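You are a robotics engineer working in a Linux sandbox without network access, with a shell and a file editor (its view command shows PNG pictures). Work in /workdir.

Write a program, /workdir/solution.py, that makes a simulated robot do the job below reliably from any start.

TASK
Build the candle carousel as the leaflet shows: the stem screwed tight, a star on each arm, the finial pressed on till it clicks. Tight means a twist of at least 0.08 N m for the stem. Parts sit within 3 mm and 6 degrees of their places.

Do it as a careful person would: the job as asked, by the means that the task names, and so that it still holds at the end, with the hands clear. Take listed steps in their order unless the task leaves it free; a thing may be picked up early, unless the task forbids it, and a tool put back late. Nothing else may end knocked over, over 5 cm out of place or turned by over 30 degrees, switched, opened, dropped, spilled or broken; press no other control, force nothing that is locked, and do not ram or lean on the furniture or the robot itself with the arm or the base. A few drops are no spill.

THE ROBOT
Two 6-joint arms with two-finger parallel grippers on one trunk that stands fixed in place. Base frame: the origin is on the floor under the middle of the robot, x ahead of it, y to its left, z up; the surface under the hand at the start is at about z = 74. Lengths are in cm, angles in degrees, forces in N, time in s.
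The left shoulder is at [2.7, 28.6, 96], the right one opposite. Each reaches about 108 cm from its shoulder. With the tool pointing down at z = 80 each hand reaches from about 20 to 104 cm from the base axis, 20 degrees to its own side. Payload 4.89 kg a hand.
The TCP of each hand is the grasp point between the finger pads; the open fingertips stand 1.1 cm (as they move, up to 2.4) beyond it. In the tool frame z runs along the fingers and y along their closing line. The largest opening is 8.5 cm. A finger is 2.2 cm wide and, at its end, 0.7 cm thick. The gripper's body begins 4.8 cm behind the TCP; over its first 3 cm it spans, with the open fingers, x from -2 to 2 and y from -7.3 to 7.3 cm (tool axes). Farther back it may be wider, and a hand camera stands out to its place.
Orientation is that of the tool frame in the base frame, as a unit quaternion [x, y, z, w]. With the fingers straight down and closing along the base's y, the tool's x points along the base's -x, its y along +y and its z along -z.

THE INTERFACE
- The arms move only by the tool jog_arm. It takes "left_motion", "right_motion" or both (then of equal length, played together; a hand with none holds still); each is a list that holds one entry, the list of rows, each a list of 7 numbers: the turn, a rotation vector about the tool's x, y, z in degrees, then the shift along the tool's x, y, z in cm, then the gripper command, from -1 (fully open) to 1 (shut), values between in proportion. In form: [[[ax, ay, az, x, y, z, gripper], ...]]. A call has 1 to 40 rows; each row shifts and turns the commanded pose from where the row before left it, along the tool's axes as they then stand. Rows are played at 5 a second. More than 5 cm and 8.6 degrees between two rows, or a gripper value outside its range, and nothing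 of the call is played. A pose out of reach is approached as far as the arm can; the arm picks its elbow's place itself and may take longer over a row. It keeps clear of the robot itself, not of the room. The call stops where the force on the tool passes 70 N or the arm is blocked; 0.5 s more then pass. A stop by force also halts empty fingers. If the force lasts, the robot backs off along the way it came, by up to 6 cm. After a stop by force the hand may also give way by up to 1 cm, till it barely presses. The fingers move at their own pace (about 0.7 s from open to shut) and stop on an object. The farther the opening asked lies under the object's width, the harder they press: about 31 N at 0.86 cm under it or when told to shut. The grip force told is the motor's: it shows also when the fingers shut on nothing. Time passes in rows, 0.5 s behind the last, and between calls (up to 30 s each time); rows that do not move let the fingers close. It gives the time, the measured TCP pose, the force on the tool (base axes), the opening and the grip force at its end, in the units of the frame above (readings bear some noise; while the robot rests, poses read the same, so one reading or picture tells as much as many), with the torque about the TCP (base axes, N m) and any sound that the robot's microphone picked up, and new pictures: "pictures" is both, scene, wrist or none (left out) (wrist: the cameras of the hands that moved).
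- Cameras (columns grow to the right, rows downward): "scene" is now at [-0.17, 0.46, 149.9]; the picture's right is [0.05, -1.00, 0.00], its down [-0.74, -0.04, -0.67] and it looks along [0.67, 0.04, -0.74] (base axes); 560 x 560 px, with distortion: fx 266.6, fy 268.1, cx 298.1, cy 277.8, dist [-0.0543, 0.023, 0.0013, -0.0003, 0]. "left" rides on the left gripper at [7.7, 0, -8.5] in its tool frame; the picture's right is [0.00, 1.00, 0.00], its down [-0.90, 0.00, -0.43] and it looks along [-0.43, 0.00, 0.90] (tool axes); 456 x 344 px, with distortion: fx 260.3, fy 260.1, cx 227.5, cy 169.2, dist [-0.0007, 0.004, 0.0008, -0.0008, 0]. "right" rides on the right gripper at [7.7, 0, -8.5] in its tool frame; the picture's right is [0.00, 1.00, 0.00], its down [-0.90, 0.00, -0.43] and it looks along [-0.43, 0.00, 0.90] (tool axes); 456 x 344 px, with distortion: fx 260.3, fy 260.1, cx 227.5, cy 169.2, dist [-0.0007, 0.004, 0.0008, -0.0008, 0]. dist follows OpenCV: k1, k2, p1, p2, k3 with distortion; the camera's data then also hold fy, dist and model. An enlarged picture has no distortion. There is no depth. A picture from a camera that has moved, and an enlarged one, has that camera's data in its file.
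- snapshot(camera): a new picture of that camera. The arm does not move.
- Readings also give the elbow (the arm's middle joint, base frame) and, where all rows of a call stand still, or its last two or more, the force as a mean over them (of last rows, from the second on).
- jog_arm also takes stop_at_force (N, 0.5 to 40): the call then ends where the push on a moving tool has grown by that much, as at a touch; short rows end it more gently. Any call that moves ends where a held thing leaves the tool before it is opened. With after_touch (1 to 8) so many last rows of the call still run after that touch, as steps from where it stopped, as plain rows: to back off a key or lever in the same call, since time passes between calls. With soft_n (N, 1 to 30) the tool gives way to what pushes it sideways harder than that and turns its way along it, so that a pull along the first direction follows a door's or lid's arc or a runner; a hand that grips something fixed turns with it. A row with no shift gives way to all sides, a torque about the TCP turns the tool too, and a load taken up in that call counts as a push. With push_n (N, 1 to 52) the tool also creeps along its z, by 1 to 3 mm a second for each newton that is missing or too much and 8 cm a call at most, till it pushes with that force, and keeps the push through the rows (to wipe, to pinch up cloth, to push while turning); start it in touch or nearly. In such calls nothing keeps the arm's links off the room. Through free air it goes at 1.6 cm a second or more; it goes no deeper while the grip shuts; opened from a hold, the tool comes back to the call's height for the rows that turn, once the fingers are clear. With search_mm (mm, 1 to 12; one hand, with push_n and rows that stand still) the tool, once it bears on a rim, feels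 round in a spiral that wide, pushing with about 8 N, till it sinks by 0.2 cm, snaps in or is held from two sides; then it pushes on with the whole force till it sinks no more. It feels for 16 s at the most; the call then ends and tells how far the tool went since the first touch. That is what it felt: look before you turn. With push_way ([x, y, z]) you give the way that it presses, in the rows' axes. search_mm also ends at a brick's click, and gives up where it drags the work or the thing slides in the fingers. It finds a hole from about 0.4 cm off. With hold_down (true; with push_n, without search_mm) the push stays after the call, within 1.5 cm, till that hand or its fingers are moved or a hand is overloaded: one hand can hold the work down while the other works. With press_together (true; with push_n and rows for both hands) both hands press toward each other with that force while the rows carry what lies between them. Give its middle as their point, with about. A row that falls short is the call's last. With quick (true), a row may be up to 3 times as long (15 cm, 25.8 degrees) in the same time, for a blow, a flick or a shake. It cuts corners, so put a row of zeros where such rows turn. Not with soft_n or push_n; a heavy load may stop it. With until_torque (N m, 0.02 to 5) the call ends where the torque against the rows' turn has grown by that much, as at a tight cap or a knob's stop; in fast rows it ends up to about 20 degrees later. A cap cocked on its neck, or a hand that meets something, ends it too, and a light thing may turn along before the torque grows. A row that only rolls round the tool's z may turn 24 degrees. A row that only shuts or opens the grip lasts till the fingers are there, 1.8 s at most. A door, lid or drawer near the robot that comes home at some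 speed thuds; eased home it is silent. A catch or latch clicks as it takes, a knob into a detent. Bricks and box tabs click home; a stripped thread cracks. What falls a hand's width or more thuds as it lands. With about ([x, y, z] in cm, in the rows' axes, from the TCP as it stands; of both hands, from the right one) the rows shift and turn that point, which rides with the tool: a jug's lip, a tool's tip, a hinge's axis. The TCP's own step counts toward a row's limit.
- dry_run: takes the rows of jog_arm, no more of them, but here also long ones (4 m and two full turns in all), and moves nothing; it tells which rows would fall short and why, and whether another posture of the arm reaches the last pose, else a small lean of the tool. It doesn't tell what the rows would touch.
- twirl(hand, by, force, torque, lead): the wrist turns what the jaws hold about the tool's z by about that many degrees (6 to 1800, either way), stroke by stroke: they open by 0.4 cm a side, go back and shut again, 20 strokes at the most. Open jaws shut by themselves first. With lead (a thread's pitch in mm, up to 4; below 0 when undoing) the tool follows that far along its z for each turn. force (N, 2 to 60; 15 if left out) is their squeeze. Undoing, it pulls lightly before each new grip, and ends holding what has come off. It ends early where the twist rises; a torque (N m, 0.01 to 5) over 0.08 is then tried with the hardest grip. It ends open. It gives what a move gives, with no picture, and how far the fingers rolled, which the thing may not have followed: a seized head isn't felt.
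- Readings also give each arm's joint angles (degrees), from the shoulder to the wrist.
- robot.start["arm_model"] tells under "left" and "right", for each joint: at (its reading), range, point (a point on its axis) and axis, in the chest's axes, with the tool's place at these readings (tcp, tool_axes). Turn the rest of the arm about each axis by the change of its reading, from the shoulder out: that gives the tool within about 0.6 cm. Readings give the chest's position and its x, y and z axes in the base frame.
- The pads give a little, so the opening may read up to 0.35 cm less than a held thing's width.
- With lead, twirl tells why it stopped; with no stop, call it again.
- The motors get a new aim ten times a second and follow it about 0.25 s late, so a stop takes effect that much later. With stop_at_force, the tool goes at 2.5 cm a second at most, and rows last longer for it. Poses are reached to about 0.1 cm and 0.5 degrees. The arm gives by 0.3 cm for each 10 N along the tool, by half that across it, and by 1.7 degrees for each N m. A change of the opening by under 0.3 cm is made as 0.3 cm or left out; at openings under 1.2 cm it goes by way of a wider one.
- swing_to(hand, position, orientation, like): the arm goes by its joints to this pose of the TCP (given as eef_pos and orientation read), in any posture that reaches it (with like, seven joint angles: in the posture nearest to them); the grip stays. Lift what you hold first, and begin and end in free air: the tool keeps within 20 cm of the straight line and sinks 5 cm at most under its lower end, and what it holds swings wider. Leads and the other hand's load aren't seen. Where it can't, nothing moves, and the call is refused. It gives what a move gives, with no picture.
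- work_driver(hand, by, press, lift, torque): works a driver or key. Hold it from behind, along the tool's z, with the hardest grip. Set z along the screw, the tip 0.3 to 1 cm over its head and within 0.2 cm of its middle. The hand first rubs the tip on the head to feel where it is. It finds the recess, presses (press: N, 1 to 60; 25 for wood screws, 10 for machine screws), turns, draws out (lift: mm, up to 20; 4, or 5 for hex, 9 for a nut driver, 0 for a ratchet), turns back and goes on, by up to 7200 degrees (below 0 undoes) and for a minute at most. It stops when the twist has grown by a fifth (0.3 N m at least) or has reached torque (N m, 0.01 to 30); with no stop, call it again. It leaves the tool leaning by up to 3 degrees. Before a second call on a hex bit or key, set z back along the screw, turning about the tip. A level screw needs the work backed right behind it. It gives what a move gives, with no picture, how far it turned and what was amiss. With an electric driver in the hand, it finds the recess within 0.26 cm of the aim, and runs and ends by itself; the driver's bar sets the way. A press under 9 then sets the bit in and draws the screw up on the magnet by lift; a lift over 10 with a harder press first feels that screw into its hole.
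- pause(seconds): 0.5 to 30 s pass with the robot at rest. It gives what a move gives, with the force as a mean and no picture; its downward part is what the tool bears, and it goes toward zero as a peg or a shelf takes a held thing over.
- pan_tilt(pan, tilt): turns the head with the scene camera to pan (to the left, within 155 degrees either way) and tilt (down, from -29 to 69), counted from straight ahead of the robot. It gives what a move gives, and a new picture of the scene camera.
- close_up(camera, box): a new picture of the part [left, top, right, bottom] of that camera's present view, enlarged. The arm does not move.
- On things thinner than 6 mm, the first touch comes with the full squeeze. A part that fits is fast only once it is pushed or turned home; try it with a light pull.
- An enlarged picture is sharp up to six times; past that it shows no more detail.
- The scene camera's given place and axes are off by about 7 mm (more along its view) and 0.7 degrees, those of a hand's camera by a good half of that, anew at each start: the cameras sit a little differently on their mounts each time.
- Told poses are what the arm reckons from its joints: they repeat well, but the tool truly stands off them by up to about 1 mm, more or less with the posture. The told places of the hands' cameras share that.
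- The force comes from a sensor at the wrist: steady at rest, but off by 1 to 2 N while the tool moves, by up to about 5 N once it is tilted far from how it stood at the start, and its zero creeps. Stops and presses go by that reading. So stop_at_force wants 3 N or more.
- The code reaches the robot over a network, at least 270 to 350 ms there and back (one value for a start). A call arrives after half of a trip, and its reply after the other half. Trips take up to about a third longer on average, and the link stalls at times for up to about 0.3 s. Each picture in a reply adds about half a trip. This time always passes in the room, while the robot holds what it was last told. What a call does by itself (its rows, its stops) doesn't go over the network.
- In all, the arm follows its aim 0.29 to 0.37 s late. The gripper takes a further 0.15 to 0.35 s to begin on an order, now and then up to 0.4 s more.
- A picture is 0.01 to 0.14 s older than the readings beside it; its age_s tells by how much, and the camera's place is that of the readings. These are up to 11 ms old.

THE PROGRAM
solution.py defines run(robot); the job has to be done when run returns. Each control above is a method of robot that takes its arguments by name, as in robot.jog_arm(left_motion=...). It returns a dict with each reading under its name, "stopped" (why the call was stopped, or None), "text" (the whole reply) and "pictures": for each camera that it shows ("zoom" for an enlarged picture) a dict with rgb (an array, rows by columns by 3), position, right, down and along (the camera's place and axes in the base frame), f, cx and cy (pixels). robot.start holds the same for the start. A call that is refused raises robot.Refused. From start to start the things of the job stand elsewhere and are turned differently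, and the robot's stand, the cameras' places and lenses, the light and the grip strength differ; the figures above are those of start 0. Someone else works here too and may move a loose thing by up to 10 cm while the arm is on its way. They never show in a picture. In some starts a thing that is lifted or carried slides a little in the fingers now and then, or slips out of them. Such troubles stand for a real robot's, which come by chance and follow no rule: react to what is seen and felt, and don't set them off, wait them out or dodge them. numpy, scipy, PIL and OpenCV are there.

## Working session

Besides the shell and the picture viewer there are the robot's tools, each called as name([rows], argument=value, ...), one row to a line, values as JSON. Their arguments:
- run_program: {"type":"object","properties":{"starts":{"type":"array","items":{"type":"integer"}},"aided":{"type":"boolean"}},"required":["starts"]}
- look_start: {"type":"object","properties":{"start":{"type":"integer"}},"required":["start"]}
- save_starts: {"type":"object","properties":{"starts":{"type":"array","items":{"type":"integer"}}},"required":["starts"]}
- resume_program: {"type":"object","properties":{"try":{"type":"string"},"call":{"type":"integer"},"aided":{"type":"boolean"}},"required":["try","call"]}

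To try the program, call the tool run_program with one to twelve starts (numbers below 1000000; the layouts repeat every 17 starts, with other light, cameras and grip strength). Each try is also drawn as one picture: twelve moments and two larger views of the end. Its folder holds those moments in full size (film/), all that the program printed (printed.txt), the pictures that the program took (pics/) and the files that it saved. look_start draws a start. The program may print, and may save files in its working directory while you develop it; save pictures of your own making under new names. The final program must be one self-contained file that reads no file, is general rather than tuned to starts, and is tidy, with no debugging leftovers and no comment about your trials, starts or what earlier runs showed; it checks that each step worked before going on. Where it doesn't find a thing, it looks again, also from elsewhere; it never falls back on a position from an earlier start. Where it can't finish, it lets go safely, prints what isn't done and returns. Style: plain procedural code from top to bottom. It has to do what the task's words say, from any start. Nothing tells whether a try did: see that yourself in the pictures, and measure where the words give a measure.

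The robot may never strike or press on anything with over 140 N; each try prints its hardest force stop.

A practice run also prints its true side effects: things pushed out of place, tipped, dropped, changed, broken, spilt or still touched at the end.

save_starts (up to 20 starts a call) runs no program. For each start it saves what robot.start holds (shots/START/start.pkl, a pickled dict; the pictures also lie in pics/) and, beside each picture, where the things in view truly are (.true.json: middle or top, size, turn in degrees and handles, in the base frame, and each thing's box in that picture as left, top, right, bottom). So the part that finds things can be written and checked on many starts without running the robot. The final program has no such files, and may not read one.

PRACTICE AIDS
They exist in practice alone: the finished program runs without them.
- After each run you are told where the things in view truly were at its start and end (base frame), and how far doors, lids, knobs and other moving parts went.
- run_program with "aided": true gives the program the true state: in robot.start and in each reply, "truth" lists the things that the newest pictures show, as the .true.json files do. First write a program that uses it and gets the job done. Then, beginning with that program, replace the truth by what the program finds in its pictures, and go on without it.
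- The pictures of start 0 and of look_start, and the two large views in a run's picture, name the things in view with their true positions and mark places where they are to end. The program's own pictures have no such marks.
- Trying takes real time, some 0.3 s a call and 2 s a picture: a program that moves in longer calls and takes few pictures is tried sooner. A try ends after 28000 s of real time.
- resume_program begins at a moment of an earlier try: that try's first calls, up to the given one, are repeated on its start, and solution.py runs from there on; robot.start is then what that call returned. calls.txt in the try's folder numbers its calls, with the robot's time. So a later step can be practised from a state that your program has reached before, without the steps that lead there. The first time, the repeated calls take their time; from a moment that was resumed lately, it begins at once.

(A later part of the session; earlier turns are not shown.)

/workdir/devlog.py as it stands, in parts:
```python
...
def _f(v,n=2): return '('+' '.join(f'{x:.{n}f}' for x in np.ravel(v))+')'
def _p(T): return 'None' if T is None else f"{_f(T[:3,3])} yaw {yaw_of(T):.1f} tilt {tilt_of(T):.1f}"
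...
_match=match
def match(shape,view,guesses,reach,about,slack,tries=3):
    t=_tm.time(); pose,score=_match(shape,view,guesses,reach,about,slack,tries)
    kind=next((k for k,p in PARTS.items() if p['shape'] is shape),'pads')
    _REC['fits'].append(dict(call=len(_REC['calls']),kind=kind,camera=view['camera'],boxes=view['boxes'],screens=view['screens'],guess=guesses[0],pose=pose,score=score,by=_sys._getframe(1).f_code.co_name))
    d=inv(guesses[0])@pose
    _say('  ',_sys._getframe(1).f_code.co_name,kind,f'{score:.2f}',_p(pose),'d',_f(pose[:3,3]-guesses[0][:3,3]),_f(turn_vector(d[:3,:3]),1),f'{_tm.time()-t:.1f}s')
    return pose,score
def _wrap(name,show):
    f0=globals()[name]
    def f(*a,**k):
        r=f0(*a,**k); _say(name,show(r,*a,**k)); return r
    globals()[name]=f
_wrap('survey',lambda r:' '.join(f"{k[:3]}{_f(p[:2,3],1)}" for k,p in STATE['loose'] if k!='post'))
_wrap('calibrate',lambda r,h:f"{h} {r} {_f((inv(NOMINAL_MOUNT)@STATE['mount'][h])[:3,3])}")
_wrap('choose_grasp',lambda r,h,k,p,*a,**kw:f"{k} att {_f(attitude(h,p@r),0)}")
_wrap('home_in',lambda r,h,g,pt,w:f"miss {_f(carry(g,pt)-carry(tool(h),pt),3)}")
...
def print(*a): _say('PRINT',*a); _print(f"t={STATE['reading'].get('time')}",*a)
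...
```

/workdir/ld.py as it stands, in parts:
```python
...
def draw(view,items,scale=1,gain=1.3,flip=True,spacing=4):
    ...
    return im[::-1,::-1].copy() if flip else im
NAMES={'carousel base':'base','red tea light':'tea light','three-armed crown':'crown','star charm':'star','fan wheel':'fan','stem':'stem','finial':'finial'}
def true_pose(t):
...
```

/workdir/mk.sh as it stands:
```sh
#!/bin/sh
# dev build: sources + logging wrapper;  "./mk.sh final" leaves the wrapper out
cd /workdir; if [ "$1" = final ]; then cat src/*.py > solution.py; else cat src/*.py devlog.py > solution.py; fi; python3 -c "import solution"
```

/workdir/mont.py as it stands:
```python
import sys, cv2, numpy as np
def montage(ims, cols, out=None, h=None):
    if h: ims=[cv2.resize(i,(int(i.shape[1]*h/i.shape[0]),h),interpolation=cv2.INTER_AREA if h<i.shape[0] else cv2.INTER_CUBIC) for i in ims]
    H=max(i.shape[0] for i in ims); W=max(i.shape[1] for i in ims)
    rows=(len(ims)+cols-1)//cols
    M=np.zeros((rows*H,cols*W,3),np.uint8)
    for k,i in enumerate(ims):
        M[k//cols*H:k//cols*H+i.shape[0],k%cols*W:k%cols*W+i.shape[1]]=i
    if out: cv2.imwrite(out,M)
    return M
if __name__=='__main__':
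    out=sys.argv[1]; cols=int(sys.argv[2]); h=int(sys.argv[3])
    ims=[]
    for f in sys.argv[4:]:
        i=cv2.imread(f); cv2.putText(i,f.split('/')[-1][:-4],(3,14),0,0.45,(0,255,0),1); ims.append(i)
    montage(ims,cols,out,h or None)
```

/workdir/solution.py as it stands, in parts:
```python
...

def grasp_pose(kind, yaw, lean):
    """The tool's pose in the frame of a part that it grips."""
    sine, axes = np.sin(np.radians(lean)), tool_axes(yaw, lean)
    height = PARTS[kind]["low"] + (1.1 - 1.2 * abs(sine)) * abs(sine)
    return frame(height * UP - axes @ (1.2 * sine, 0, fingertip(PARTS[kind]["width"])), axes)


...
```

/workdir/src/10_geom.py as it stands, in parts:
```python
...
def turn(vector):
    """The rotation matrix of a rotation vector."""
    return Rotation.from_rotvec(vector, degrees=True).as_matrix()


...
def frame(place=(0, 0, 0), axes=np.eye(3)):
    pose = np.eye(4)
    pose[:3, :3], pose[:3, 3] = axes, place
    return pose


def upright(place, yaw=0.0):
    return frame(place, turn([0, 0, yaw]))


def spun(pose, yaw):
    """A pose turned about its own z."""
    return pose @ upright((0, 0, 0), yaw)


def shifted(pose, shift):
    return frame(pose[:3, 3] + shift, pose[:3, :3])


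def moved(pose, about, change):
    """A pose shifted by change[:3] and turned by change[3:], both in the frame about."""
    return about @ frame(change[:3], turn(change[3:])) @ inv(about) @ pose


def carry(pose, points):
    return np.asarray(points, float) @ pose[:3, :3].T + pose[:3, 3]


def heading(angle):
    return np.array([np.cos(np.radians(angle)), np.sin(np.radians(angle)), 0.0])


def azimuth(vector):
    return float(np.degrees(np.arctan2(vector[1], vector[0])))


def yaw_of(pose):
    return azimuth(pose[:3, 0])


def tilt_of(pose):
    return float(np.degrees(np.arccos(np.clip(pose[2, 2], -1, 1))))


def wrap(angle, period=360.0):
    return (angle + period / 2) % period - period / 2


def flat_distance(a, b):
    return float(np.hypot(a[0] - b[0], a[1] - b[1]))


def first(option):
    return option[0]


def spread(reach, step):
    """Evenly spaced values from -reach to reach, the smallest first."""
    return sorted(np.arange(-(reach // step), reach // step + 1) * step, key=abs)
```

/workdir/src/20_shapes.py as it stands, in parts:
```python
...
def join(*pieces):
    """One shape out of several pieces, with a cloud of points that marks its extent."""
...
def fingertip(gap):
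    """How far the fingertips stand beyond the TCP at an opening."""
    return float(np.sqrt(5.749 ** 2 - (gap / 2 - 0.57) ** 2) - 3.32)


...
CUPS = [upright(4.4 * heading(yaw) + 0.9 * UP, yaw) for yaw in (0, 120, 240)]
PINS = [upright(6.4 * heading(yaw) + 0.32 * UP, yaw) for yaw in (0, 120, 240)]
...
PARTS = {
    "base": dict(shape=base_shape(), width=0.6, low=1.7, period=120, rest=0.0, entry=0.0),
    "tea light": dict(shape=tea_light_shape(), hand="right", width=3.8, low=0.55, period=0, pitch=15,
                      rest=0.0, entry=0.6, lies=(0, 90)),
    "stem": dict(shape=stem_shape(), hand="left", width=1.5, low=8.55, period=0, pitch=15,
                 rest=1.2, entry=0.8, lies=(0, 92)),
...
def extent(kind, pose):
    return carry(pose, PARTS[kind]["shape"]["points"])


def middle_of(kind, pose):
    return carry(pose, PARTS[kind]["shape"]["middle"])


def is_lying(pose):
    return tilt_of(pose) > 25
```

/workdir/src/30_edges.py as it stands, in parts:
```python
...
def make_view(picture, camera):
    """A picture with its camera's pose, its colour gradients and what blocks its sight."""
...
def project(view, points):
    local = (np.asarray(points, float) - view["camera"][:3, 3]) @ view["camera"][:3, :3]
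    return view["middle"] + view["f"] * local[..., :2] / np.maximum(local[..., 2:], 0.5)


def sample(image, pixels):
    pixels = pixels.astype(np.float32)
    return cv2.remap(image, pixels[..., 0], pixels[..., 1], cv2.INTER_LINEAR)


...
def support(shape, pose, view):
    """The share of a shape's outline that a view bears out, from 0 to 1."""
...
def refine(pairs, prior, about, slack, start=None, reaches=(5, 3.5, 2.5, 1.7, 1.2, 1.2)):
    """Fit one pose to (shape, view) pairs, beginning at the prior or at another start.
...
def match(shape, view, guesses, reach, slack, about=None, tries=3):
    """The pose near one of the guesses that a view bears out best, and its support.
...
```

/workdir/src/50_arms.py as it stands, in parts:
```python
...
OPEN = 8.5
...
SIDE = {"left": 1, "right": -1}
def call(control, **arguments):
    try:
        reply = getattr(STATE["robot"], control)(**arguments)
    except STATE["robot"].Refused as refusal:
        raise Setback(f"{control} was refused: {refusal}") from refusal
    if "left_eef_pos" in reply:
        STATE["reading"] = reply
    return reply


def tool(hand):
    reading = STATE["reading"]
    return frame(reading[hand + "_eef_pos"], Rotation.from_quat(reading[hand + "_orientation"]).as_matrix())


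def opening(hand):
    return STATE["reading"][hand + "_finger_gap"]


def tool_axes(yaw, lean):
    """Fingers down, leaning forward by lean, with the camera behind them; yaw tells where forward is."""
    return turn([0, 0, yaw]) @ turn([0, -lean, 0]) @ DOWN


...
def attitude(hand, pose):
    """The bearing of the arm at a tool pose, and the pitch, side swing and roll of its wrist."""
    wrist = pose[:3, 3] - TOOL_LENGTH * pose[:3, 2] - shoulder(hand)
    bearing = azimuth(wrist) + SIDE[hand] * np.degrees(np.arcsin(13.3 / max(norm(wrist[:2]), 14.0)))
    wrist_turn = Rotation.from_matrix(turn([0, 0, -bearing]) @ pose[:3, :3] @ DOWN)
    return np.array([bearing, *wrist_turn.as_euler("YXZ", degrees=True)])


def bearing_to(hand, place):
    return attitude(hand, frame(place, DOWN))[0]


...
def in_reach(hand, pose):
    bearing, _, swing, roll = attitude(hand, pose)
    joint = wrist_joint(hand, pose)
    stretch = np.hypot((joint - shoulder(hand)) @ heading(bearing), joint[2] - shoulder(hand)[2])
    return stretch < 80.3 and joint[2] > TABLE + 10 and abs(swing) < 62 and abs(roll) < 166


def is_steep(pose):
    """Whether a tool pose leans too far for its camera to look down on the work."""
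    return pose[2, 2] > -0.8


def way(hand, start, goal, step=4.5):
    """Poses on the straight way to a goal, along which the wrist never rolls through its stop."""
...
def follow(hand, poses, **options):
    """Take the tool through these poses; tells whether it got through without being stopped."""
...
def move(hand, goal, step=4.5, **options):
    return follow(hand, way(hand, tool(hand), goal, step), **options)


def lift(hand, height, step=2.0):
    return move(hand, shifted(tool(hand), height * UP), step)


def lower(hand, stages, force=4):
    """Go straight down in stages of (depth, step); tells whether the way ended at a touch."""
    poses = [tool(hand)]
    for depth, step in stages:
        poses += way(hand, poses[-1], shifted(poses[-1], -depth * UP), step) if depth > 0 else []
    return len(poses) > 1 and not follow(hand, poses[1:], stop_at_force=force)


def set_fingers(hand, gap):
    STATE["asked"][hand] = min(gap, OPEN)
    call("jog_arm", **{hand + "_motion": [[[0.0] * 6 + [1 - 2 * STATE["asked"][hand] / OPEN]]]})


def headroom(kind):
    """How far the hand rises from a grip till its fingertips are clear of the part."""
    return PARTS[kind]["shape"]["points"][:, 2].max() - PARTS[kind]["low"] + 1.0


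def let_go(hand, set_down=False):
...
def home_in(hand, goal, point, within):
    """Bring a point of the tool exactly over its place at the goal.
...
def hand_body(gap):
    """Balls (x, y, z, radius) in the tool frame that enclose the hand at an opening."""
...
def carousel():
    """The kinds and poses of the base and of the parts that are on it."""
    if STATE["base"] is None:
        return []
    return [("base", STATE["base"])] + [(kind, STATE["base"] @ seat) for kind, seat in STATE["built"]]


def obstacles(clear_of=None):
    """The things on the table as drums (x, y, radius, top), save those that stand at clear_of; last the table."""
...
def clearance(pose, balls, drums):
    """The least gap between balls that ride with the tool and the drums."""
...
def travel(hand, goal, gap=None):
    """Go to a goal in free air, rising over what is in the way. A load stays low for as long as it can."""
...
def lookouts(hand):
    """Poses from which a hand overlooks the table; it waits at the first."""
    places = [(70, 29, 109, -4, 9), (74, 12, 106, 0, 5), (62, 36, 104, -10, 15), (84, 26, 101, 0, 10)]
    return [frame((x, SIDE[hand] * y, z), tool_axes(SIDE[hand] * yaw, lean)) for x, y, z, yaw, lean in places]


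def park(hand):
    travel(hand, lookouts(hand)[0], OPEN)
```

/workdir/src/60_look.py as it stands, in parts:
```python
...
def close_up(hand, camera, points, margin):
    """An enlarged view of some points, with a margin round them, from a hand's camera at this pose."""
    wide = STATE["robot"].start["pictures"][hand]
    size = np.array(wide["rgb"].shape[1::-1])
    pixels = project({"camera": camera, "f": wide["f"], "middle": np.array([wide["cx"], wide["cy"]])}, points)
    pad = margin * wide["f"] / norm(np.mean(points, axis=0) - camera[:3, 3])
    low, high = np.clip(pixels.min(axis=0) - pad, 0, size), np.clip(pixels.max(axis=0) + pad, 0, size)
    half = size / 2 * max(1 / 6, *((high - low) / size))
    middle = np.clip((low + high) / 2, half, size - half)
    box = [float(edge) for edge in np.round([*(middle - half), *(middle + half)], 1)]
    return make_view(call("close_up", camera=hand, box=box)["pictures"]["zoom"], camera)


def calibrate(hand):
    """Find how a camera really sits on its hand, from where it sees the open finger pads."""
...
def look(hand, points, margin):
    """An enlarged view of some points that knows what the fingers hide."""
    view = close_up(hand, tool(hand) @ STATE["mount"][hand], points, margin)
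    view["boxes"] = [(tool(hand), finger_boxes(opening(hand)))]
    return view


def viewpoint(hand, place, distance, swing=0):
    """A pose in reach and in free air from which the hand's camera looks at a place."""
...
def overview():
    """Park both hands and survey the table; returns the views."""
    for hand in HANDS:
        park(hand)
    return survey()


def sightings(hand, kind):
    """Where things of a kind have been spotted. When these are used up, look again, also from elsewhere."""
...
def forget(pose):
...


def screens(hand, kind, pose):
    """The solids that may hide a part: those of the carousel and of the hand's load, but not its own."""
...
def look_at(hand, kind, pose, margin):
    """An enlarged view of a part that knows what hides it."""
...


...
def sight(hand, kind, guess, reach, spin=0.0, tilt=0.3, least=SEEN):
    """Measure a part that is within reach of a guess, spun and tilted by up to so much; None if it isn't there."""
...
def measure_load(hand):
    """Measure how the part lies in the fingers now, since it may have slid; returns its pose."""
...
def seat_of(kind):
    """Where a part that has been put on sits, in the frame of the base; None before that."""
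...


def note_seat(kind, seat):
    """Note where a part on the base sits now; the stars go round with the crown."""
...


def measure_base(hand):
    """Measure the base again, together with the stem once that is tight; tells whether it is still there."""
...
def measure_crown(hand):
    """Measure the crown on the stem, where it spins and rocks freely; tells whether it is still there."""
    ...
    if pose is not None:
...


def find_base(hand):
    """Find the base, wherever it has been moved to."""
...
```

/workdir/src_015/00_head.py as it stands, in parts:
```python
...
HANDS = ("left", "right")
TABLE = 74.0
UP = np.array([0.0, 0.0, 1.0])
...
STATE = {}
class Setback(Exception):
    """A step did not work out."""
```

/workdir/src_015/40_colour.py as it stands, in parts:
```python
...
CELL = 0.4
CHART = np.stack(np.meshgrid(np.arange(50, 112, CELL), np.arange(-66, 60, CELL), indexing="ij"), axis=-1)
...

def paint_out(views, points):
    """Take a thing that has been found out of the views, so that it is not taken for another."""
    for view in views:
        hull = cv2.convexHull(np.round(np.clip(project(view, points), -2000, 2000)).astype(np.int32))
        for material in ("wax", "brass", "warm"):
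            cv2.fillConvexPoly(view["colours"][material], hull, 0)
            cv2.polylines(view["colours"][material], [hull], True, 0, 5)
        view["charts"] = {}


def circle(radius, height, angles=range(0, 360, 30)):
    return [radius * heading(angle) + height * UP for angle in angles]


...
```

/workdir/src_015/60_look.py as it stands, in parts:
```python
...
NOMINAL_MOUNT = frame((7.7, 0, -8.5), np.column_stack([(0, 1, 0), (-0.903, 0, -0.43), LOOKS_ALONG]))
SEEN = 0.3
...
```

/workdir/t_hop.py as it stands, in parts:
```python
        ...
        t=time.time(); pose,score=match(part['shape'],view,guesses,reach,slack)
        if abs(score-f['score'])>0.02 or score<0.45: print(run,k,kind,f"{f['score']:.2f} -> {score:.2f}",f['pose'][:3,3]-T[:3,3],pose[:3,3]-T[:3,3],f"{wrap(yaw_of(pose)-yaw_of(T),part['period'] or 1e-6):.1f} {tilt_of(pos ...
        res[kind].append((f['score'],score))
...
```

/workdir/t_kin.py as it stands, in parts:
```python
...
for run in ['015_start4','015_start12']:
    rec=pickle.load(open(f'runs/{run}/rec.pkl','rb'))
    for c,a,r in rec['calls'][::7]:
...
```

```bash
cd /workdir && python3 - <<'E'
p='src/40_colour.py'; s=open(p).read()
a=s.index('def paint_out('); b=s.index('def circle(')
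s=s[:a]+'''def blank(image, pixels):
    """Set an image to zero round some pixels and between them."""
    hull = cv2.convexHull(np.round(np.clip(pixels, -2000, 2000)).astype(np.int32))
    cv2.fillConvexPoly(image, hull, 0)
    cv2.polylines(image, [hull], True, 0, 5)


def paint_out(views, points):
    """Take a thing that has been found out of the views, so that it is not taken for another."""
    for view in views:
        for material in ("wax", "brass", "warm"):
            blank(view["colours"][material], project(view, points))
        view["charts"] = {}


'''+s[b:]
open(p,'w').write(s)
E
cat > src/65_stray.py <<'E'
# ---------------------------------------------------------------- finding parts that got away


def changed_places(views):
    """The places where these views differ from those at the start of the step, the plainest first."""
    total, near = np.zeros(CHART.shape[:2], np.float32), np.ones((5, 5), np.uint8)
    cells = np.dstack([CHART, np.full(total.shape, TABLE + 0.8)])
    for before, now in zip(STATE["views before"], views):
        old, new = (np.log(cv2.GaussianBlur(view["rgb"], (0, 0), 1.0) + 8) for view in (before, now))
        old, new = (colour - 0.6 * colour.mean(axis=2, keepdims=True) for colour in (old, new))
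        change = norm(np.maximum(0, np.maximum(new - cv2.dilate(old, near), cv2.erode(old, near) - new)), axis=2)
        for kind, pose in STATE["taken"] + [thing for thing in carousel() if thing[0] != "base"]:
            blank(change, project(now, extent(kind, pose)))
        total = np.maximum(total, sample(change, project(now, cells)))
    total, places = cv2.GaussianBlur(np.clip(total - 0.03, 0, 0.3), (0, 0), 2.5), []
    while len(places) < 5 and total.max() > 0.01:
        place = cells[np.unravel_index(np.argmax(total), total.shape)]
        total[norm(cells - place, axis=2) < 4.5] = 0
        places.append(place)
    return places


def resting_poses(kind, place):
    """The poses in which a part can rest on the table with its middle over a place."""
    shape, poses = PARTS[kind]["shape"], []
    for tip in PARTS[kind]["lies"]:
        for yaw in range(0, 360 if tip else PARTS[kind]["period"] or 1, 5):
            axes = turn([0, 0, yaw]) @ turn([0, tip, 0])
            lowest = (shape["points"] @ axes[2]).min()
            poses.append(frame([*(place - axes @ shape["middle"])[:2], TABLE - lowest], axes))
    return poses


def search_place(hand, kind, place):
    """Look at a place from two sides for a part that lies there anyhow; returns its pose or None."""
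    shape, reach = PARTS[kind]["shape"], 5.0 if kind in ("stem", "crown", "fan") else 3.0
    travel(hand, viewpoint(hand, place, 14 + 2 * reach), OPEN)
    poses = resting_poses(kind, place)
    view = {**look(hand, np.vstack([extent(kind, pose) for pose in poses]), reach),
            "screens": screens(hand, kind, poses[0])}
    ray = (place - view["camera"][:3, 3]) / norm(place - view["camera"][:3, 3])
    guesses = [shifted(pose, depth * ray) for pose in poses for depth in spread(reach, 1.0)]
    pose, score = match(shape, view, guesses, reach, [2, 2, 2, 6, 6, 5], tries=12)
    if score < SEEN or any(name == kind and norm((inv(other) @ pose)[:3, 3]) < 1.5 for name, other in carousel()):
        return None
    STATE["loose"].append((kind, pose))
    views, rough = [], pose
    for swing in (-35, 35):
        travel(hand, viewpoint(hand, middle_of(kind, pose), 12 + reach, swing))
        views.append(look_at(hand, kind, pose, 1.2))
        pose, _ = match(shape, views[-1], [pose], 1.0, [1, 1, 1, 4, 4, 5])
    pose = refine([(shape, view) for view in views], pose, frame(middle_of(kind, pose)), [1, 1, 1, 4, 4, 5],
                  reaches=(12, 8, 5, 3.5, 2.5, 1.7, 1.2))
    forget(rough)
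    return pose if min(support(shape, pose, view) for view in views) > SEEN else None


def retrieve(hand, kind, goal):
    """Look for a part that has got away: on its seat, where it was taken, and wherever the table has changed."""
    last, places = STATE["left at"], changed_places(overview())
    for guess in [goal] + [pose for _, pose in STATE["taken"][-1:]]:
        if flat_distance(guess[:3, 3], last[:3, 3]) < 6:
            travel(hand, viewpoint(hand, middle_of(kind, guess), 17))
            pose = sight(hand, kind, guess, 1.0, spin=120, tilt=4, least=PLAINLY_SEEN)
            if pose is not None:
                return pose
    for place in places + [np.array([*last[:2, 3], TABLE + 0.8])]:
        pose = search_place(hand, kind, place)
        if pose is not None:
            return pose
    return None
E
cat > t_chg.py <<'E'
from ld import *
run,k0,k1=sys.argv[1],int(sys.argv[2]),int(sys.argv[3])
rec=pickle.load(open(f'runs/{run}/rec.pkl','rb'))
def vw(k):
    out=[]
    for j,h in enumerate(HANDS):
        STATE['reading']=[r for c,a,r in rec['calls'][:k] if 'left_eef_pos' in r][-1]
        out.append(make_view(rec['calls'][k-1+j][2]['pictures'][h],tool(h)@NOMINAL_MOUNT))
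    return out
A,B=vw(k0),vw(k1)
STATE.update({'views before':A,'taken':[],'base':None,'built':[]})
print(changed_places(B))
ims=[]
for a,b in zip(A,B):
    near=np.ones((5,5),np.uint8)
    old, new = (np.log(cv2.GaussianBlur(view["rgb"], (0, 0), 1.0) + 8) for view in (a,b))
    old, new = (colour - 0.6 * colour.mean(axis=2, keepdims=True) for colour in (old, new))
    change = norm(np.maximum(0, np.maximum(new - cv2.dilate(old, near), cv2.erode(old, near) - new)), axis=2)
    ims+=[draw(a,[]),draw(b,[]),cv2.applyColorMap(cv2.convertScaleAbs(change,alpha=255/0.3),cv2.COLORMAP_JET)[::-1,::-1].copy()]
montage(ims,3,'v/chg.png',344)
E
python3 t_chg.py 015_start6 151 197
```

```text
[array([74.8, -2. , 74.8]), array([76. , -6.4, 74.8]), array([65.2,  0.8, 74.8]), array([81.2,  4.4, 74.8]), array([ 97.6, -28.4,  74.8])]
```

View /workdir/v/chg.png

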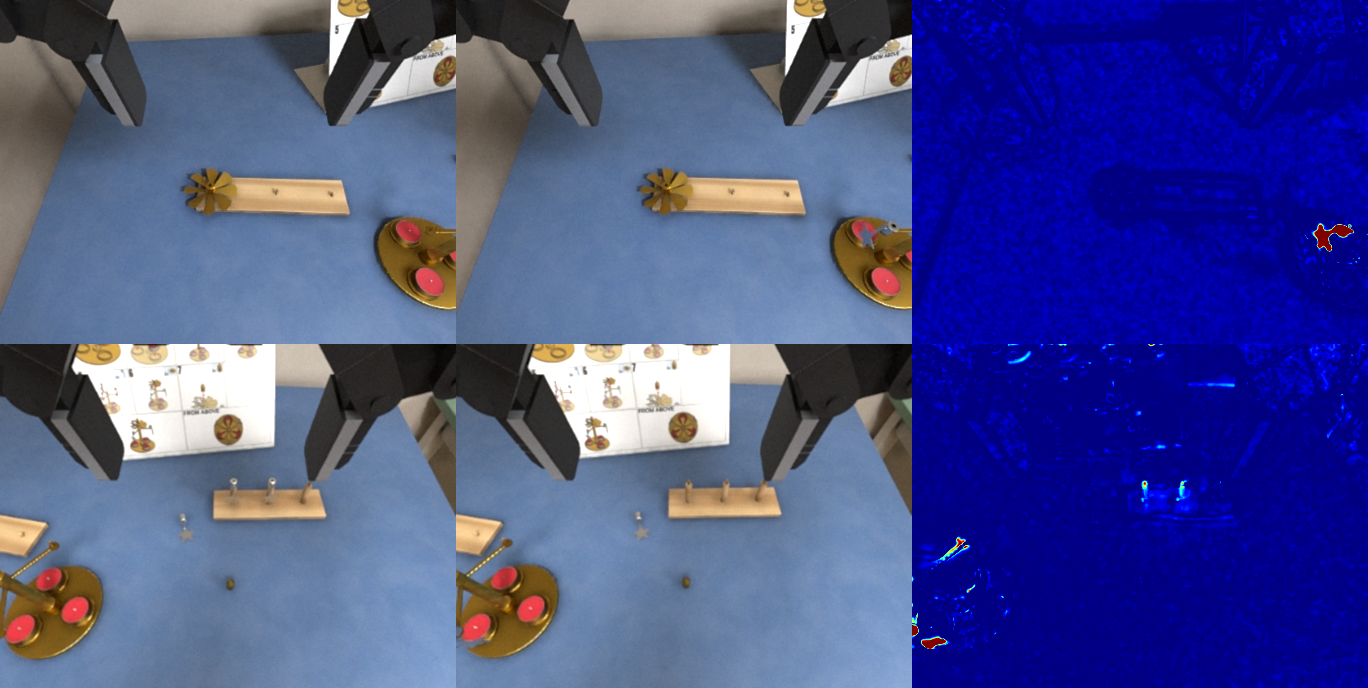

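```bash
cd /workdir && python3 t_chg.py 015_start11 30 160
```

```text
[array([68.4, -2.4, 74.8]), array([82. , -4.8, 74.8]), array([70.8,  1.6, 74.8]), array([79.2, -8.4, 74.8]), array([80.4, -0.4, 74.8])]
```

View /workdir/v/chg.png

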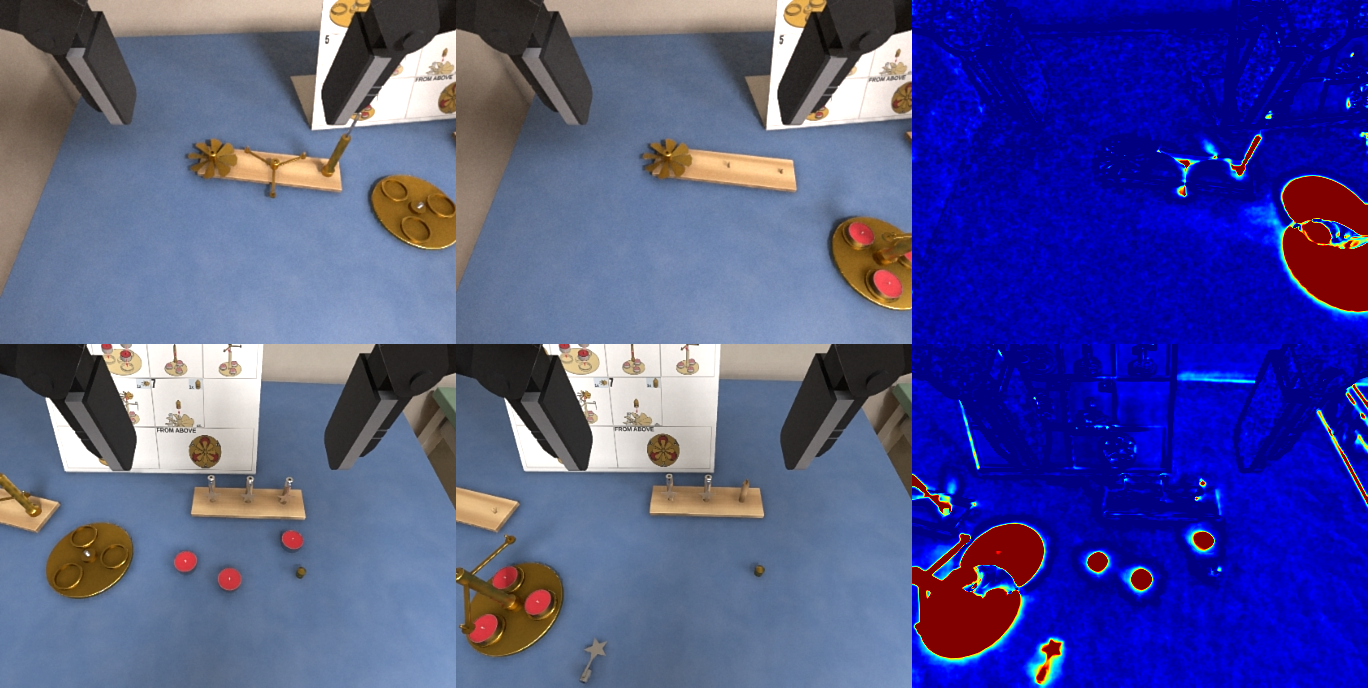

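```bash
cd /workdir && python3 - <<'E'
p='src/65_stray.py'; s=open(p).read()
a=s.index('def changed_places('); b=s.index('def resting_poses(')
s=s[:a]+'''def changed_places(views):
    """The places where these views differ from those at the start of the step, the plainest first."""
    total, near = np.zeros(CHART.shape[:2], np.float32), np.ones((3, 3), np.uint8)
    cells = np.dstack([CHART, np.full(total.shape, TABLE + 0.8)])
    for before, now in zip(STATE["views before"], views):
        old, new = (np.log(sample(cv2.GaussianBlur(view["rgb"], (0, 0), 1.0), project(view, cells)) + 8)
                    for view in (before, now))
        old, new = (colour - 0.6 * colour.mean(axis=2, keepdims=True) for colour in (old, new))
        change = norm(np.maximum(0, np.maximum(new - cv2.dilate(old, near), cv2.erode(old, near) - new)), axis=2)
        unexplained = np.pad(np.ones(np.subtract(now["rgb"].shape[:2], 8), np.float32), 4)
        for kind, pose in STATE["taken"] + [thing for thing in carousel() if thing[0] != "base"]:
            blank(unexplained, project(now, extent(kind, pose)))
        total = np.maximum(total, change * sample(unexplained, project(now, cells)))
    total, places = cv2.GaussianBlur(np.clip(total - 0.04, 0, 0.3), (0, 0), 2.5), []
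    while len(places) < 5 and total.max() > 0.01:
        place = cells[np.unravel_index(np.argmax(total), total.shape)]
        total[norm(cells - place, axis=2) < 4.5] = 0
        places.append(place)
    return places


'''+s[b:]
open(p,'w').write(s)
E
cat > src/70_handle.py <<'E'
# ---------------------------------------------------------------- taking and placing parts


def grasp_pose(kind, yaw, lean, beyond=None):
    """The tool's pose in the frame of a part that it grips.

    The pads are centred on the part's axis, or end at the distance beyond past it."""
    sine, cosine = abs(np.sin(np.radians(lean))), np.cos(np.radians(lean))
    ahead = 1.2 * sine * cosine if beyond is None else beyond - 0.6 + 0.6 * sine - 0.5 * cosine
    tip = np.sign(lean) * ahead * heading(yaw) + (PARTS[kind]["low"] + 0.6 - 0.6 * cosine + 0.7 * sine) * UP
    axes = tool_axes(yaw, lean)
    return frame(tip - fingertip(PARTS[kind]["width"]) * axes[:, 2], axes)


def grasps(kind, pose, leans):
    """The grips on a part, each with a cost. One that lies is taken with the hand leaning to its top."""
    if not is_lying(pose):
        yaws = range(160, 201, 10) if kind == "star" else range(0, 360, 15)
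        return [(rank / 4, grasp_pose(kind, yaw, lean)) for rank, lean in enumerate(leans) for yaw in yaws]
    downward = azimuth(-pose[2, :3])
    return [(abs(lean - 55) / 20 - beyond, grasp_pose(kind, downward + 90 - 90 * side, side * lean, beyond))
            for lean in range(25, 81, 5) for side in (1, -1) for beyond in (0.8, 0.65, 0.5, 0.35)]


def strain(hand, kind, pose, grasp, drums):
    """How awkward a grip on a part at this pose is; infinite if the hand has no reach or no room."""
    goal, rise = pose @ grasp, max(headroom(kind), PARTS[kind]["entry"]) + 3.5
    if not (in_reach(hand, goal) and in_reach(hand, shifted(goal, rise * UP))):
        return np.inf
    room = clearance(goal, hand_body(PARTS[kind]["width"] + 1.8), drums[:-1])
    if room < 0.1 or clearance(goal, hand_body(PARTS[kind]["width"]), drums[-1:]) < 0.1:
        return np.inf
    return abs(attitude(hand, goal)[3]) / 90 + 2 * max(0, 1.5 - room)


def turn_off(kind, pose, goal):
    """By how much a part is turned away from how it should face."""
    return wrap(yaw_of(pose) - yaw_of(goal), PARTS[kind].get("pitch", 360)) if PARTS[kind]["period"] else 0.0


def seatings(kind, goal):
    """The poses in which a part can be put on at its goal. If need be, a star goes on facing sideways."""
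    return [spun(goal, yaw) for yaw in (spread(105, 15) if kind == "star" else range(0, 360, PARTS[kind]["pitch"]))]


def easiest(hand, kind, places, grasp):
    """The least strain of a grip at any of these turns of one place, and that turn's index."""
    drums, offs = obstacles(places[0][:3, 3]), [abs(turn_off(kind, place, places[0])) for place in places]
    return min((strain(hand, kind, place, grasp, drums) + (5 + off / 90 if off > 1 else 0), index)
               for index, (place, off) in enumerate(zip(places, offs)))


def choose_grasp(hand, kind, pose, places=(), leans=(15, 20, 10, 25, 5, 30, 0, 35)):
    """The grip that suits a part both where it is and at one of the places where it is to go."""
    drums, best = obstacles(middle_of(kind, pose)), (np.inf, None)
    options = [(cost + strain(hand, kind, pose, grasp, drums), grasp) for cost, grasp in grasps(kind, pose, leans)]
    for cost, grasp in sorted(options, key=first):
        if cost < best[0]:
            best = min(best, (cost + (easiest(hand, kind, places, grasp)[0] if places else 0), grasp), key=first)
    if best[1] is None:
        raise Setback(f"no grip on the {kind} is in reach")
    return best[1]


def find(hand, kind):
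    """Go over a loose part and measure it."""
    for guess in sightings(hand, kind):
        try:
            grasp = choose_grasp(hand, kind, guess)
        except Setback:
            continue
        travel(hand, shifted(guess @ grasp, (headroom(kind) + 3.5) * UP), PARTS[kind]["width"] + 1.8)
        pose = sight(hand, kind, guess, 1.4, spin=60 if kind == "fan" else 16)
        forget(guess)
        if pose is not None:
            return pose
    raise Setback(f"the {kind} was not found")


def take_hold(hand, kind, pose, grasp):
    """Bring the fingers round a part, see that it is still there, and close them on it."""
    width, STATE["left at"] = PARTS[kind]["width"], pose
    STATE["loose"].append((kind, pose))
    travel(hand, shifted(pose @ grasp, headroom(kind) * UP), width + 1.8)
    forget(pose)
    seen = sight(hand, kind, pose, 0.6, spin=4) if move(hand, pose @ grasp, 0.5, stop_at_force=5) else None
    if seen is not None:
        if is_lying(pose):
            seen[2, 3] = pose[2, 3] + max(0, seen[2, 3] - pose[2, 3])
        home_in(hand, seen @ grasp, (0, 0, fingertip(width)), 0.08)
        held = inv(tool(hand)) @ seen
        set_fingers(hand, 0)
        if abs(opening(hand) - width) < 0.3:
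            STATE["held"][hand] = (kind, held)
            return
        set_fingers(hand, width + 1.8)
    lift(hand, headroom(kind) + 2)
    raise Setback(f"the {kind} was not where the fingers came down")


def pick_up(hand, kind, pose, goal):
    """Take a part with a grip that suits its goal, and draw it off what it rests on."""
    take_hold(hand, kind, pose, choose_grasp(hand, kind, pose, seatings(kind, goal)))
    STATE["taken"].append((kind, pose))
    on_table = extent(kind, pose)[:, 2].min() < TABLE + 0.6
    lift(hand, 1.7 if on_table else max(2.6, PARTS[kind]["entry"] + 1 if pose[2, 3] > TABLE + 9 else 0), 0.6)
    if kind == "star" and not is_lying(pose):
        move(hand, shifted(tool(hand), 3 * pose[:3, 0]), 1.5)


def is_seated(kind, pose, goal):
    """Whether a part is at its goal, leaving its turn about the upright aside."""
    rocking = 0.3 if kind == "star" else 0.0
    return (flat_distance(pose[:3, 3], goal[:3, 3]) < 0.25 + rocking / 3 and tilt_of(pose) < 5.5
            and -0.3 - rocking < pose[2, 3] - goal[2, 3] < 0.25 + rocking / 2)


def leave_facing(hand, goal):
    """Turn the held part on its pin, as far as the wrist can, till it faces as its goal does, and let go."""
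    kind, held = STATE["held"][hand]
    pose, poses = tool(hand) @ held, []
    off = turn_off(kind, pose, goal)
    for angle in np.linspace(0, off, 3 + int(abs(off) / 3))[1:] if abs(off) > 1.5 else ():
        turned = moved(tool(hand), frame(pose[:3, 3]), [0, 0, 0, 0, 0, -angle])
        if abs(attitude(hand, turned)[3]) > 170:
            break
        poses.append(turned)
    follow(hand, poses)
    let_go(hand)


def measure_seat(hand, over):
    """From about over a seat, measure what the held part is to go onto; tells whether that is still there."""
    kind, poses = STATE["held"][hand][0], [over]
    if kind == "star":
        poses = [shifted(over @ frame((0, side, 0)), 1.5 * UP) for side in (-4.5, 4.5, -3, 3)]
    poses = [pose for pose in poses if in_reach(hand, pose) and not is_steep(pose)]
    if poses:
        travel(hand, min(poses[:2], key=lambda pose: norm(pose[:3, 3] - tool(hand)[:3, 3])))
    else:
        travel(hand, viewpoint(hand, carry(STATE["base"], (11.6 if kind == "star" else 3) * UP), 20))
    return measure_crown(hand) if kind == "star" else measure_base(hand)


def put_on(hand, seat):
    """Put the held part on its seat and let go. If it catches, try a little to each side."""
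    kind = STATE["held"][hand][0]
    entry, beyond = PARTS[kind]["entry"], 0.7 if kind == "star" else 0.4
    for nudge in ((0, 0), (0.13, 0), (-0.13, 0), (0, 0.13), (0, -0.13), (0.28, 0), (-0.28, 0)):
        grasp = inv(STATE["held"][hand][1])
        cost, index = easiest(hand, kind, seatings(kind, seat()), grasp)
        if cost == np.inf:
            raise Setback(f"the seat of the {kind} is out of reach")
        if not measure_seat(hand, shifted(seatings(kind, seat())[index], (entry + 3.5) * UP) @ grasp):
            find_base(hand)
            continue
        goal = seatings(kind, seat())[index]
        if is_steep(goal @ grasp):
            travel(hand, shifted(goal, (entry + 5) * UP) @ grasp)
        measure_load(hand)
        held = STATE["held"][hand][1]
        start = shifted(goal @ inv(held), [0, 0, entry + 0.4])
        start = shifted(start, turn([0, 0, azimuth(start[:3, 1]) + 90]) @ [*nudge, 0])
        if kind == "star" or is_steep(start):
            move(hand, shifted(start, 3.5 * UP), 1.5)
        if move(hand, start, 0.5, stop_at_force=5):
            home_in(hand, start, held[:3, 3], 0.03)
            touched = lower(hand, [(0.8, 0.13), (entry - 0.7, 0.35), (min(entry - 0.4, 0.3) + beyond, 0.1)])
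            if is_seated(kind, measure_load(hand), goal) and touched:
                leave_facing(hand, goal)
                return
        lift(hand, entry + 2, 1.0)
    raise Setback(f"the {kind} would not go on")


def true_up(hand, kind, seat):
    """See that a part sits on its seat and turn it there if it faces wrong; returns its pose."""
    facing = STATE["left at"] if kind == "star" else seat()
    for attempt in range(6):
        if is_steep(tool(hand)):
            travel(hand, viewpoint(hand, middle_of(kind, seat()), 17))
        if kind == "star":
            measure_crown(hand)
        goal = seat()
        pose = sight(hand, kind, upright(goal[:3, 3], yaw_of(facing)), 0.6, spin=24 if kind == "star" else 60, tilt=4)
        if pose is None or not is_seated(kind, pose, goal):
            raise Setback(f"the {kind} does not sit in its place")
        off = turn_off(kind, pose, goal)
        if abs(off) < 3 or attempt > 2 and abs(off) < 5:
            return pose
        places = [spun(pose, -share * off) for share in (1, 0.7, 0.4, 0.1)]
        take_hold(hand, kind, pose, choose_grasp(hand, kind, pose, places))
        measure_load(hand)
        leave_facing(hand, goal)
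        facing = STATE["left at"]
    raise Setback(f"the {kind} would not stay turned as it should")


E
cat > src/80_job.py <<'E'
# ---------------------------------------------------------------- the steps of the leaflet

WORK_SPOT = np.array([71.0, -2.0])


def with_retries(step, *arguments):
    """Do a step; after a setback do it again."""
    for attempt in range(6):
        try:
            return step(*arguments)
        except Setback as trouble:
            print(f"Setback: {trouble}.")
            if attempt == 5:
                raise


def free_spot():
    """The place nearest to the work spot to which the base can be slid in a straight line."""
    start = STATE["base"][:2, 3]
    free = STATE["bare"] | (norm(CHART - start, axis=2) < 9.0)
    room = CELL * cv2.distanceTransform(free.astype(np.uint8), cv2.DIST_L2, 5)
    places = CHART[room > 8.3]
    for place in places[np.argsort(norm(places - WORK_SPOT, axis=1))]:
        cells = np.round((np.linspace(start, place, 30) - CHART[0, 0]) / CELL).astype(int)
        if room[cells[:, 0], cells[:, 1]].min() > 8.0:
            return place
    return start


def bring_base():
    """Slide the base, by its stud, to where both hands can work on it from above."""
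    hand = "right"
    overview()
    find_base(hand)
    start = STATE["base"]
    goal = upright([*free_spot(), start[2, 3]], yaw_of(start))
    if flat_distance(start[:3, 3], goal[:3, 3]) < 3:
        return
    take_hold(hand, "base", start, choose_grasp(hand, "base", start, [goal], leans=(20, 15, 25, 30, 35)))
    raised = shifted(tool(hand), 0.55 * UP)
    over = shifted(raised, goal[:3, 3] - start[:3, 3])
    follow(hand, way(hand, tool(hand), raised, 0.2) + way(hand, raised, over, 1.2)
           + way(hand, over, shifted(over, -0.55 * UP), 0.2))
    let_go(hand)
    STATE["base"] = upright([*STATE["left at"][:2, 3], start[2, 3]], yaw_of(start))
    pose = sight(hand, "base", STATE["base"], 1.0, spin=60, tilt=0.1)
    if pose is None or flat_distance(pose[:3, 3], goal[:3, 3]) > 3:
        raise Setback("the base did not come along")
    STATE["base"] = pose


def install(kind, seat):
    """Fetch a part, put it on and see that it sits; seat() tells where that is by the latest measure."""
    hand = PARTS[kind]["hand"]
    if not STATE["held"][hand]:
        pose = None if STATE["left at"] is None else retrieve(hand, kind, seat())
        pose = find(hand, kind) if pose is None else pose
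        STATE["left at"] = pose
        if not is_seated(kind, pose, seat()):
            pick_up(hand, kind, pose, seat())
    if STATE["held"][hand]:
        put_on(hand, seat)
    pose = true_up(hand, kind, seat)
    STATE["built"].append((kind, inv(STATE["base"]) @ (pose if PARTS[kind]["period"] else seat())))
    STATE["left at"] = None


def pin_seat(number):
    """The seat of a star, under the tip of a pin of the crown as that stands now."""
    pin = seat_of("crown") @ PINS[number]
    return STATE["base"] @ upright([*carry(pin, 1.2 * UP)[:2], 11.92], yaw_of(pin))


def crown_seat():
    return STATE["base"] @ upright(11.6 * UP, 60)


def screw_stem():
    hand = "left"
    if not measure_base(hand):
        find_base(hand)
    stem = STATE["base"] @ seat_of("stem")
    take_hold(hand, "stem", stem, choose_grasp(hand, "stem", stem, leans=[0]))
    for _ in range(4):
        reason = call("twirl", hand=hand, by=1440, force=15, torque=0.15, lead=1.0)["stopped"]
        if reason:
            break
    let_go(hand)
    if not reason or "torque asked for" not in reason:
        raise Setback("the stem did not tighten")
    note_seat("stem", frame(1.6 * UP))
    measure_base(hand)
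    true_up(hand, "stem", lambda: STATE["base"] @ seat_of("stem"))
    STATE["tight"] = True


def true_crown():
    """Turn the crown back if it has spun while the stars were hung."""
    hand = "right"
    travel(hand, viewpoint(hand, crown_seat()[:3, 3], 17))
    measure_base(hand)
    note_seat("crown", inv(STATE["base"]) @ true_up(hand, "crown", crown_seat))


def press_finial():
    """Press the finial home with the shut fingertips."""
    hand = "right"
    for force in (22, 28, 34):
        if not measure_base(hand):
            find_base(hand)
        tip = carry(STATE["base"] @ seat_of("finial"), 2.6 * UP)
        axes = tool_axes(bearing_to(hand, tip), 0)
        over = frame(tip + axes @ (0, 0.35, -fingertip(0) - 0.6), axes)
        travel(hand, shifted(over, 2 * UP), 0)
        home_in(hand, over, (0, 0, fingertip(0)), 0.08)
        lower(hand, [(0.5, 0.15), (0.5 + 0.04 * force, 0.08)], force)
        clicked = "snap" in STATE["reading"]["text"]
        lift(hand, 4)
        if clicked:
            return
    raise Setback("the finial did not click")


def begin_step():
    """Get an overview, and keep it to tell later what has changed."""
    STATE["views before"], STATE["taken"], STATE["left at"] = with_retries(overview), [], None


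def get_ready():
    for hand in HANDS:
        for lookout in lookouts(hand):
            travel(hand, lookout, OPEN)
            if calibrate(hand):
                break
        park(hand)


def place_base():
    with_retries(bring_base)


def place_tea_lights():
    begin_step()
    for cup in CUPS:
        with_retries(install, "tea light", lambda: STATE["base"] @ cup)
    if flat_distance(STATE["base"][:3, 3], WORK_SPOT) > 4:
        place_base()


def place_stem():
    begin_step()
    with_retries(install, "stem", lambda: STATE["base"] @ frame(1.9 * UP))
    with_retries(screw_stem)


def place_crown():
    begin_step()
    with_retries(install, "crown", crown_seat)


def hang_stars():
    begin_step()
    for number in range(3):
        with_retries(install, "star", lambda: pin_seat(number))
    with_retries(true_crown)


def place_fan():
    begin_step()
    with_retries(install, "fan", lambda: STATE["base"] @ upright(13.4 * UP, yaw_of(seat_of("crown"))))


def place_finial():
    begin_step()
    with_retries(install, "finial", lambda: STATE["base"] @ frame(16.0 * UP))
    with_retries(press_finial)


def clear_hands():
    """Put back what the hands hold and take them out of the way."""
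    for hand in HANDS:
        try:
            if STATE["held"][hand] and STATE["taken"]:
                travel(hand, shifted(STATE["taken"][-1][1], 3 * UP) @ inv(STATE["held"][hand][1]))
            if STATE["held"][hand]:
                let_go(hand, set_down=True)
            park(hand)
        except Setback as trouble:
            print(f"The {hand} hand stays where it is: {trouble}.")


def run(robot):
    STATE.clear()
    STATE.update({"robot": robot, "reading": robot.start, "asked": dict.fromkeys(HANDS, OPEN), "mount": {},
                  "held": dict.fromkeys(HANDS), "taken": [], "loose": [], "base": None, "built": [], "tight": False})
    steps = [("getting ready", get_ready), ("the base", place_base), ("the tea lights", place_tea_lights),
             ("the stem", place_stem), ("the crown", place_crown), ("the stars", hang_stars),
             ("the fan", place_fan), ("the finial", place_finial)]
    try:
        while steps:
            steps[0][1]()
            steps.pop(0)
        print("The carousel is built.")
    except Setback:
        print("Not done:", ", ".join(name for name, _ in steps))
    clear_hands()
E
cat > t_grasp.py <<'E'
from ld import *
exec(open('src_015/70_handle.py').read().split('def headroom')[0].replace('grasp_pose','old_pose'))
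for l in (0,10,15,25,35): print(l,grasp_pose('star',180,l)[:3,3],old_pose('star',180,l)[:3,3])
rng=np.random.default_rng(0)
for kind in ('star','stem','finial','tea light'):
    hand=PARTS[kind]['hand']; n=0; bad=[]; leans=[]
    for i in range(60):
        base=upright([71,-2,74],rng.uniform(0,120))
        built=[('tea light',c) for c in CUPS] if kind!='tea light' else []
        if kind in('star','finial'): built+=[('stem',frame(1.6*UP)),('crown',upright(11.6*UP,60))]
        if kind=='finial': built+=[('fan',frame(13.4*UP))]+[('star',upright(11.6*UP,60)@p) for p in PINS]
        STATE.update(base=base,built=built,loose=[])
        goal={'star':lambda:pin_seat(rng.integers(3)),'stem':lambda:base@frame(1.9*UP),'finial':lambda:base@frame(16*UP),'tea light':lambda:base@CUPS[rng.integers(3)]}[kind]()
        place=np.array([rng.uniform(62,94),SIDE[hand]*rng.uniform(0,35),74.8])
        if flat_distance(place,base[:3,3])<(14 if kind=='stem' else 10.5): continue
        P=[p for p in resting_poses(kind,place) if is_lying(p)]; pose=P[rng.integers(len(P))]; n+=1
        t=time.time()
        try:
            g=choose_grasp(hand,kind,pose,seatings(kind,goal)); c,ix=easiest(hand,kind,seatings(kind,goal),g)
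            leans.append((round(float(np.degrees(np.arccos(-g[2,2])))*np.sign(-g[2,0])),ix if kind=='star' else 0))
        except Setback: bad.append((place[:2].round().tolist(),round(azimuth(pose[:3,2])),round(tilt_of(pose))))
    print(kind,n,'bad',len(bad),bad,f'{time.time()-t:.1f}s'); print('   ',[(int(a),int(b)) for a,b in leans])
E
python3 t_grasp.py
```

```text
0 [0.   0.   2.68] [0.   0.   2.68]
10 [ 0.22 -0.    2.77] [ 0.22 -0.    2.83]
15 [ 0.33 -0.    2.8 ] [ 0.33 -0.    2.88]
25 [ 0.57 -0.    2.8 ] [ 0.57 -0.    2.92]
35 [ 0.83 -0.    2.75] [ 0.83 -0.    2.87]
star 51 bad 9 [([84.0, -7.0], -145, 90), ([93.0, -17.0], -45, 90), ([90.0, -34.0], 10, 90), ([85.0, -22.0], 25, 90), ([91.0, -2.0], -70, 90), ([89.0, -0.0], -65, 90), ([83.0, -10.0], 55, 90), ([81.0, -11.0], 160, 71), ([87.0, -3.0], 40, 90)] 0.0s
    [(-55, 0), (60, 11), (55, 0), (70, 13), (-55, 0), (55, 0), (55, 12), (-55, 12), (-55, 0), (-55, 0), (-80, 10), (-55, 12), (-55, 0), (70, 8), (35, 0), (-55, 5), (55, 11), (40, 0), (35, 0), (40, 0), (40, 0), (-45, 0), (55, 0), (-55, 7), (-55, 12), (-55, 14), (75, 11), (55, 11), (55, 0), (-50, 0), (-55, 0), (-55, 12), (-55, 10), (55, 0), (75, 14), (55, 12), (55, 11), (55, 0), (-55, 9), (-55, 0), (-55, 7), (50, 0)]
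stem 52 bad 5 [([88.0, 21.0], -75, 92), ([88.0, 20.0], -45, 92), ([94.0, 9.0], 70, 92), ([93.0, 20.0], -15, 92), ([89.0, 27.0], 40, 92)] 0.1s
    [(-55, 0), (55, 0), (-65, 0), (55, 0), (70, 0), (-80, 0), (55, 0), (55, 0), (-55, 0), (55, 0), (-55, 0), (-55, 0), (55, 0), (55, 0), (55, 0), (-55, 0), (-55, 0), (-55, 0), (-55, 0), (55, 0), (55, 0), (55, 0), (55, 0), (-55, 0), (55, 0), (-55, 0), (-55, 0), (55, 0), (-55, 0), (-65, 0), (-55, 0), (65, 0), (55, 0), (55, 0), (-55, 0), (70, 0), (-55, 0), (-55, 0), (55, 0), (70, 0), (55, 0), (60, 0), (55, 0), (-55, 0), (-55, 0), (-55, 0), (55, 0)]
finial 44 bad 1 [([86.0, -6.0], 45, 90)] 0.1s
    [(60, 0), (55, 0), (55, 0), (-55, 0), (-80, 0), (55, 0), (-55, 0), (60, 0), (70, 0), (55, 0), (-55, 0), (55, 0), (-55, 0), (-55, 0), (55, 0), (-55, 0), (55, 0), (55, 0), (-55, 0), (-55, 0), (-55, 0), (55, 0), (80, 0), (75, 0), (65, 0), (-55, 0), (-65, 0), (55, 0), (60, 0), (55, 0), (70, 0), (-55, 0), (70, 0), (-55, 0), (55, 0), (-70, 0), (75, 0), (70, 0), (55, 0), (55, 0), (55, 0), (-55, 0), (55, 0)]
tea light 48 bad 6 [([74.0, -13.0], 0, 90), ([89.0, -1.0], -50, 90), ([89.0, -9.0], 40, 90), ([91.0, -10.0], 90, 90), ([90.0, -15.0], 85, 90), ([82.0, -11.0], 0, 90)] 0.1s
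    [(-55, 0), (-55, 0), (50, 0), (-55, 0), (-55, 0), (50, 0), (-55, 0), (50, 0), (50, 0), (50, 0), (50, 0), (50, 0), (-55, 0), (50, 0), (50, 0), (-55, 0), (-65, 0), (-55, 0), (-55, 0), (50, 0), (50, 0), (50, 0), (-55, 0), (-55, 0), (-55, 0), (50, 0), (-55, 0), (50, 0), (-55, 0), (50, 0), (-55, 0), (-55, 0), (-55, 0), (50, 0), (50, 0), (-55, 0), (50, 0), (-55, 0), (50, 0), (-75, 0), (50, 0), (-55, 0)]
```

```bash
cd /workdir && python3 - <<'E'
s=open('devlog.py').read()
s=s.replace("""def match(shape,view,guesses,reach,about,slack,tries=3):
    t=_tm.time(); pose,score=_match(shape,view,guesses,reach,about,slack,tries)""","""def match(shape,view,guesses,reach,slack,about=None,tries=3):
    t=_tm.time(); pose,score=_match(shape,view,guesses,reach,slack,about,tries)""")
s=s.replace("""if k!='post'))""","""if k not in('post','plank')))
_wrap('changed_places',lambda r,v:' '.join(_f(p[:2],1) for p in r))
_wrap('search_place',lambda r,h,k,p:_p(r))""")
s=s.replace("""f"{k} att {_f(attitude(h,p@r),0)}")""","""f"{k} att {_f(attitude(h,p@r),0)} lean {np.degrees(np.arcsin(-r[2,0])):.0f}")""")
open('devlog.py','w').write(s)
E
./mk.sh && python3 -m pyflakes src/../solution.py 2>/dev/null | grep -v "redefinition\|_" | head
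```

```text
(no output)
```

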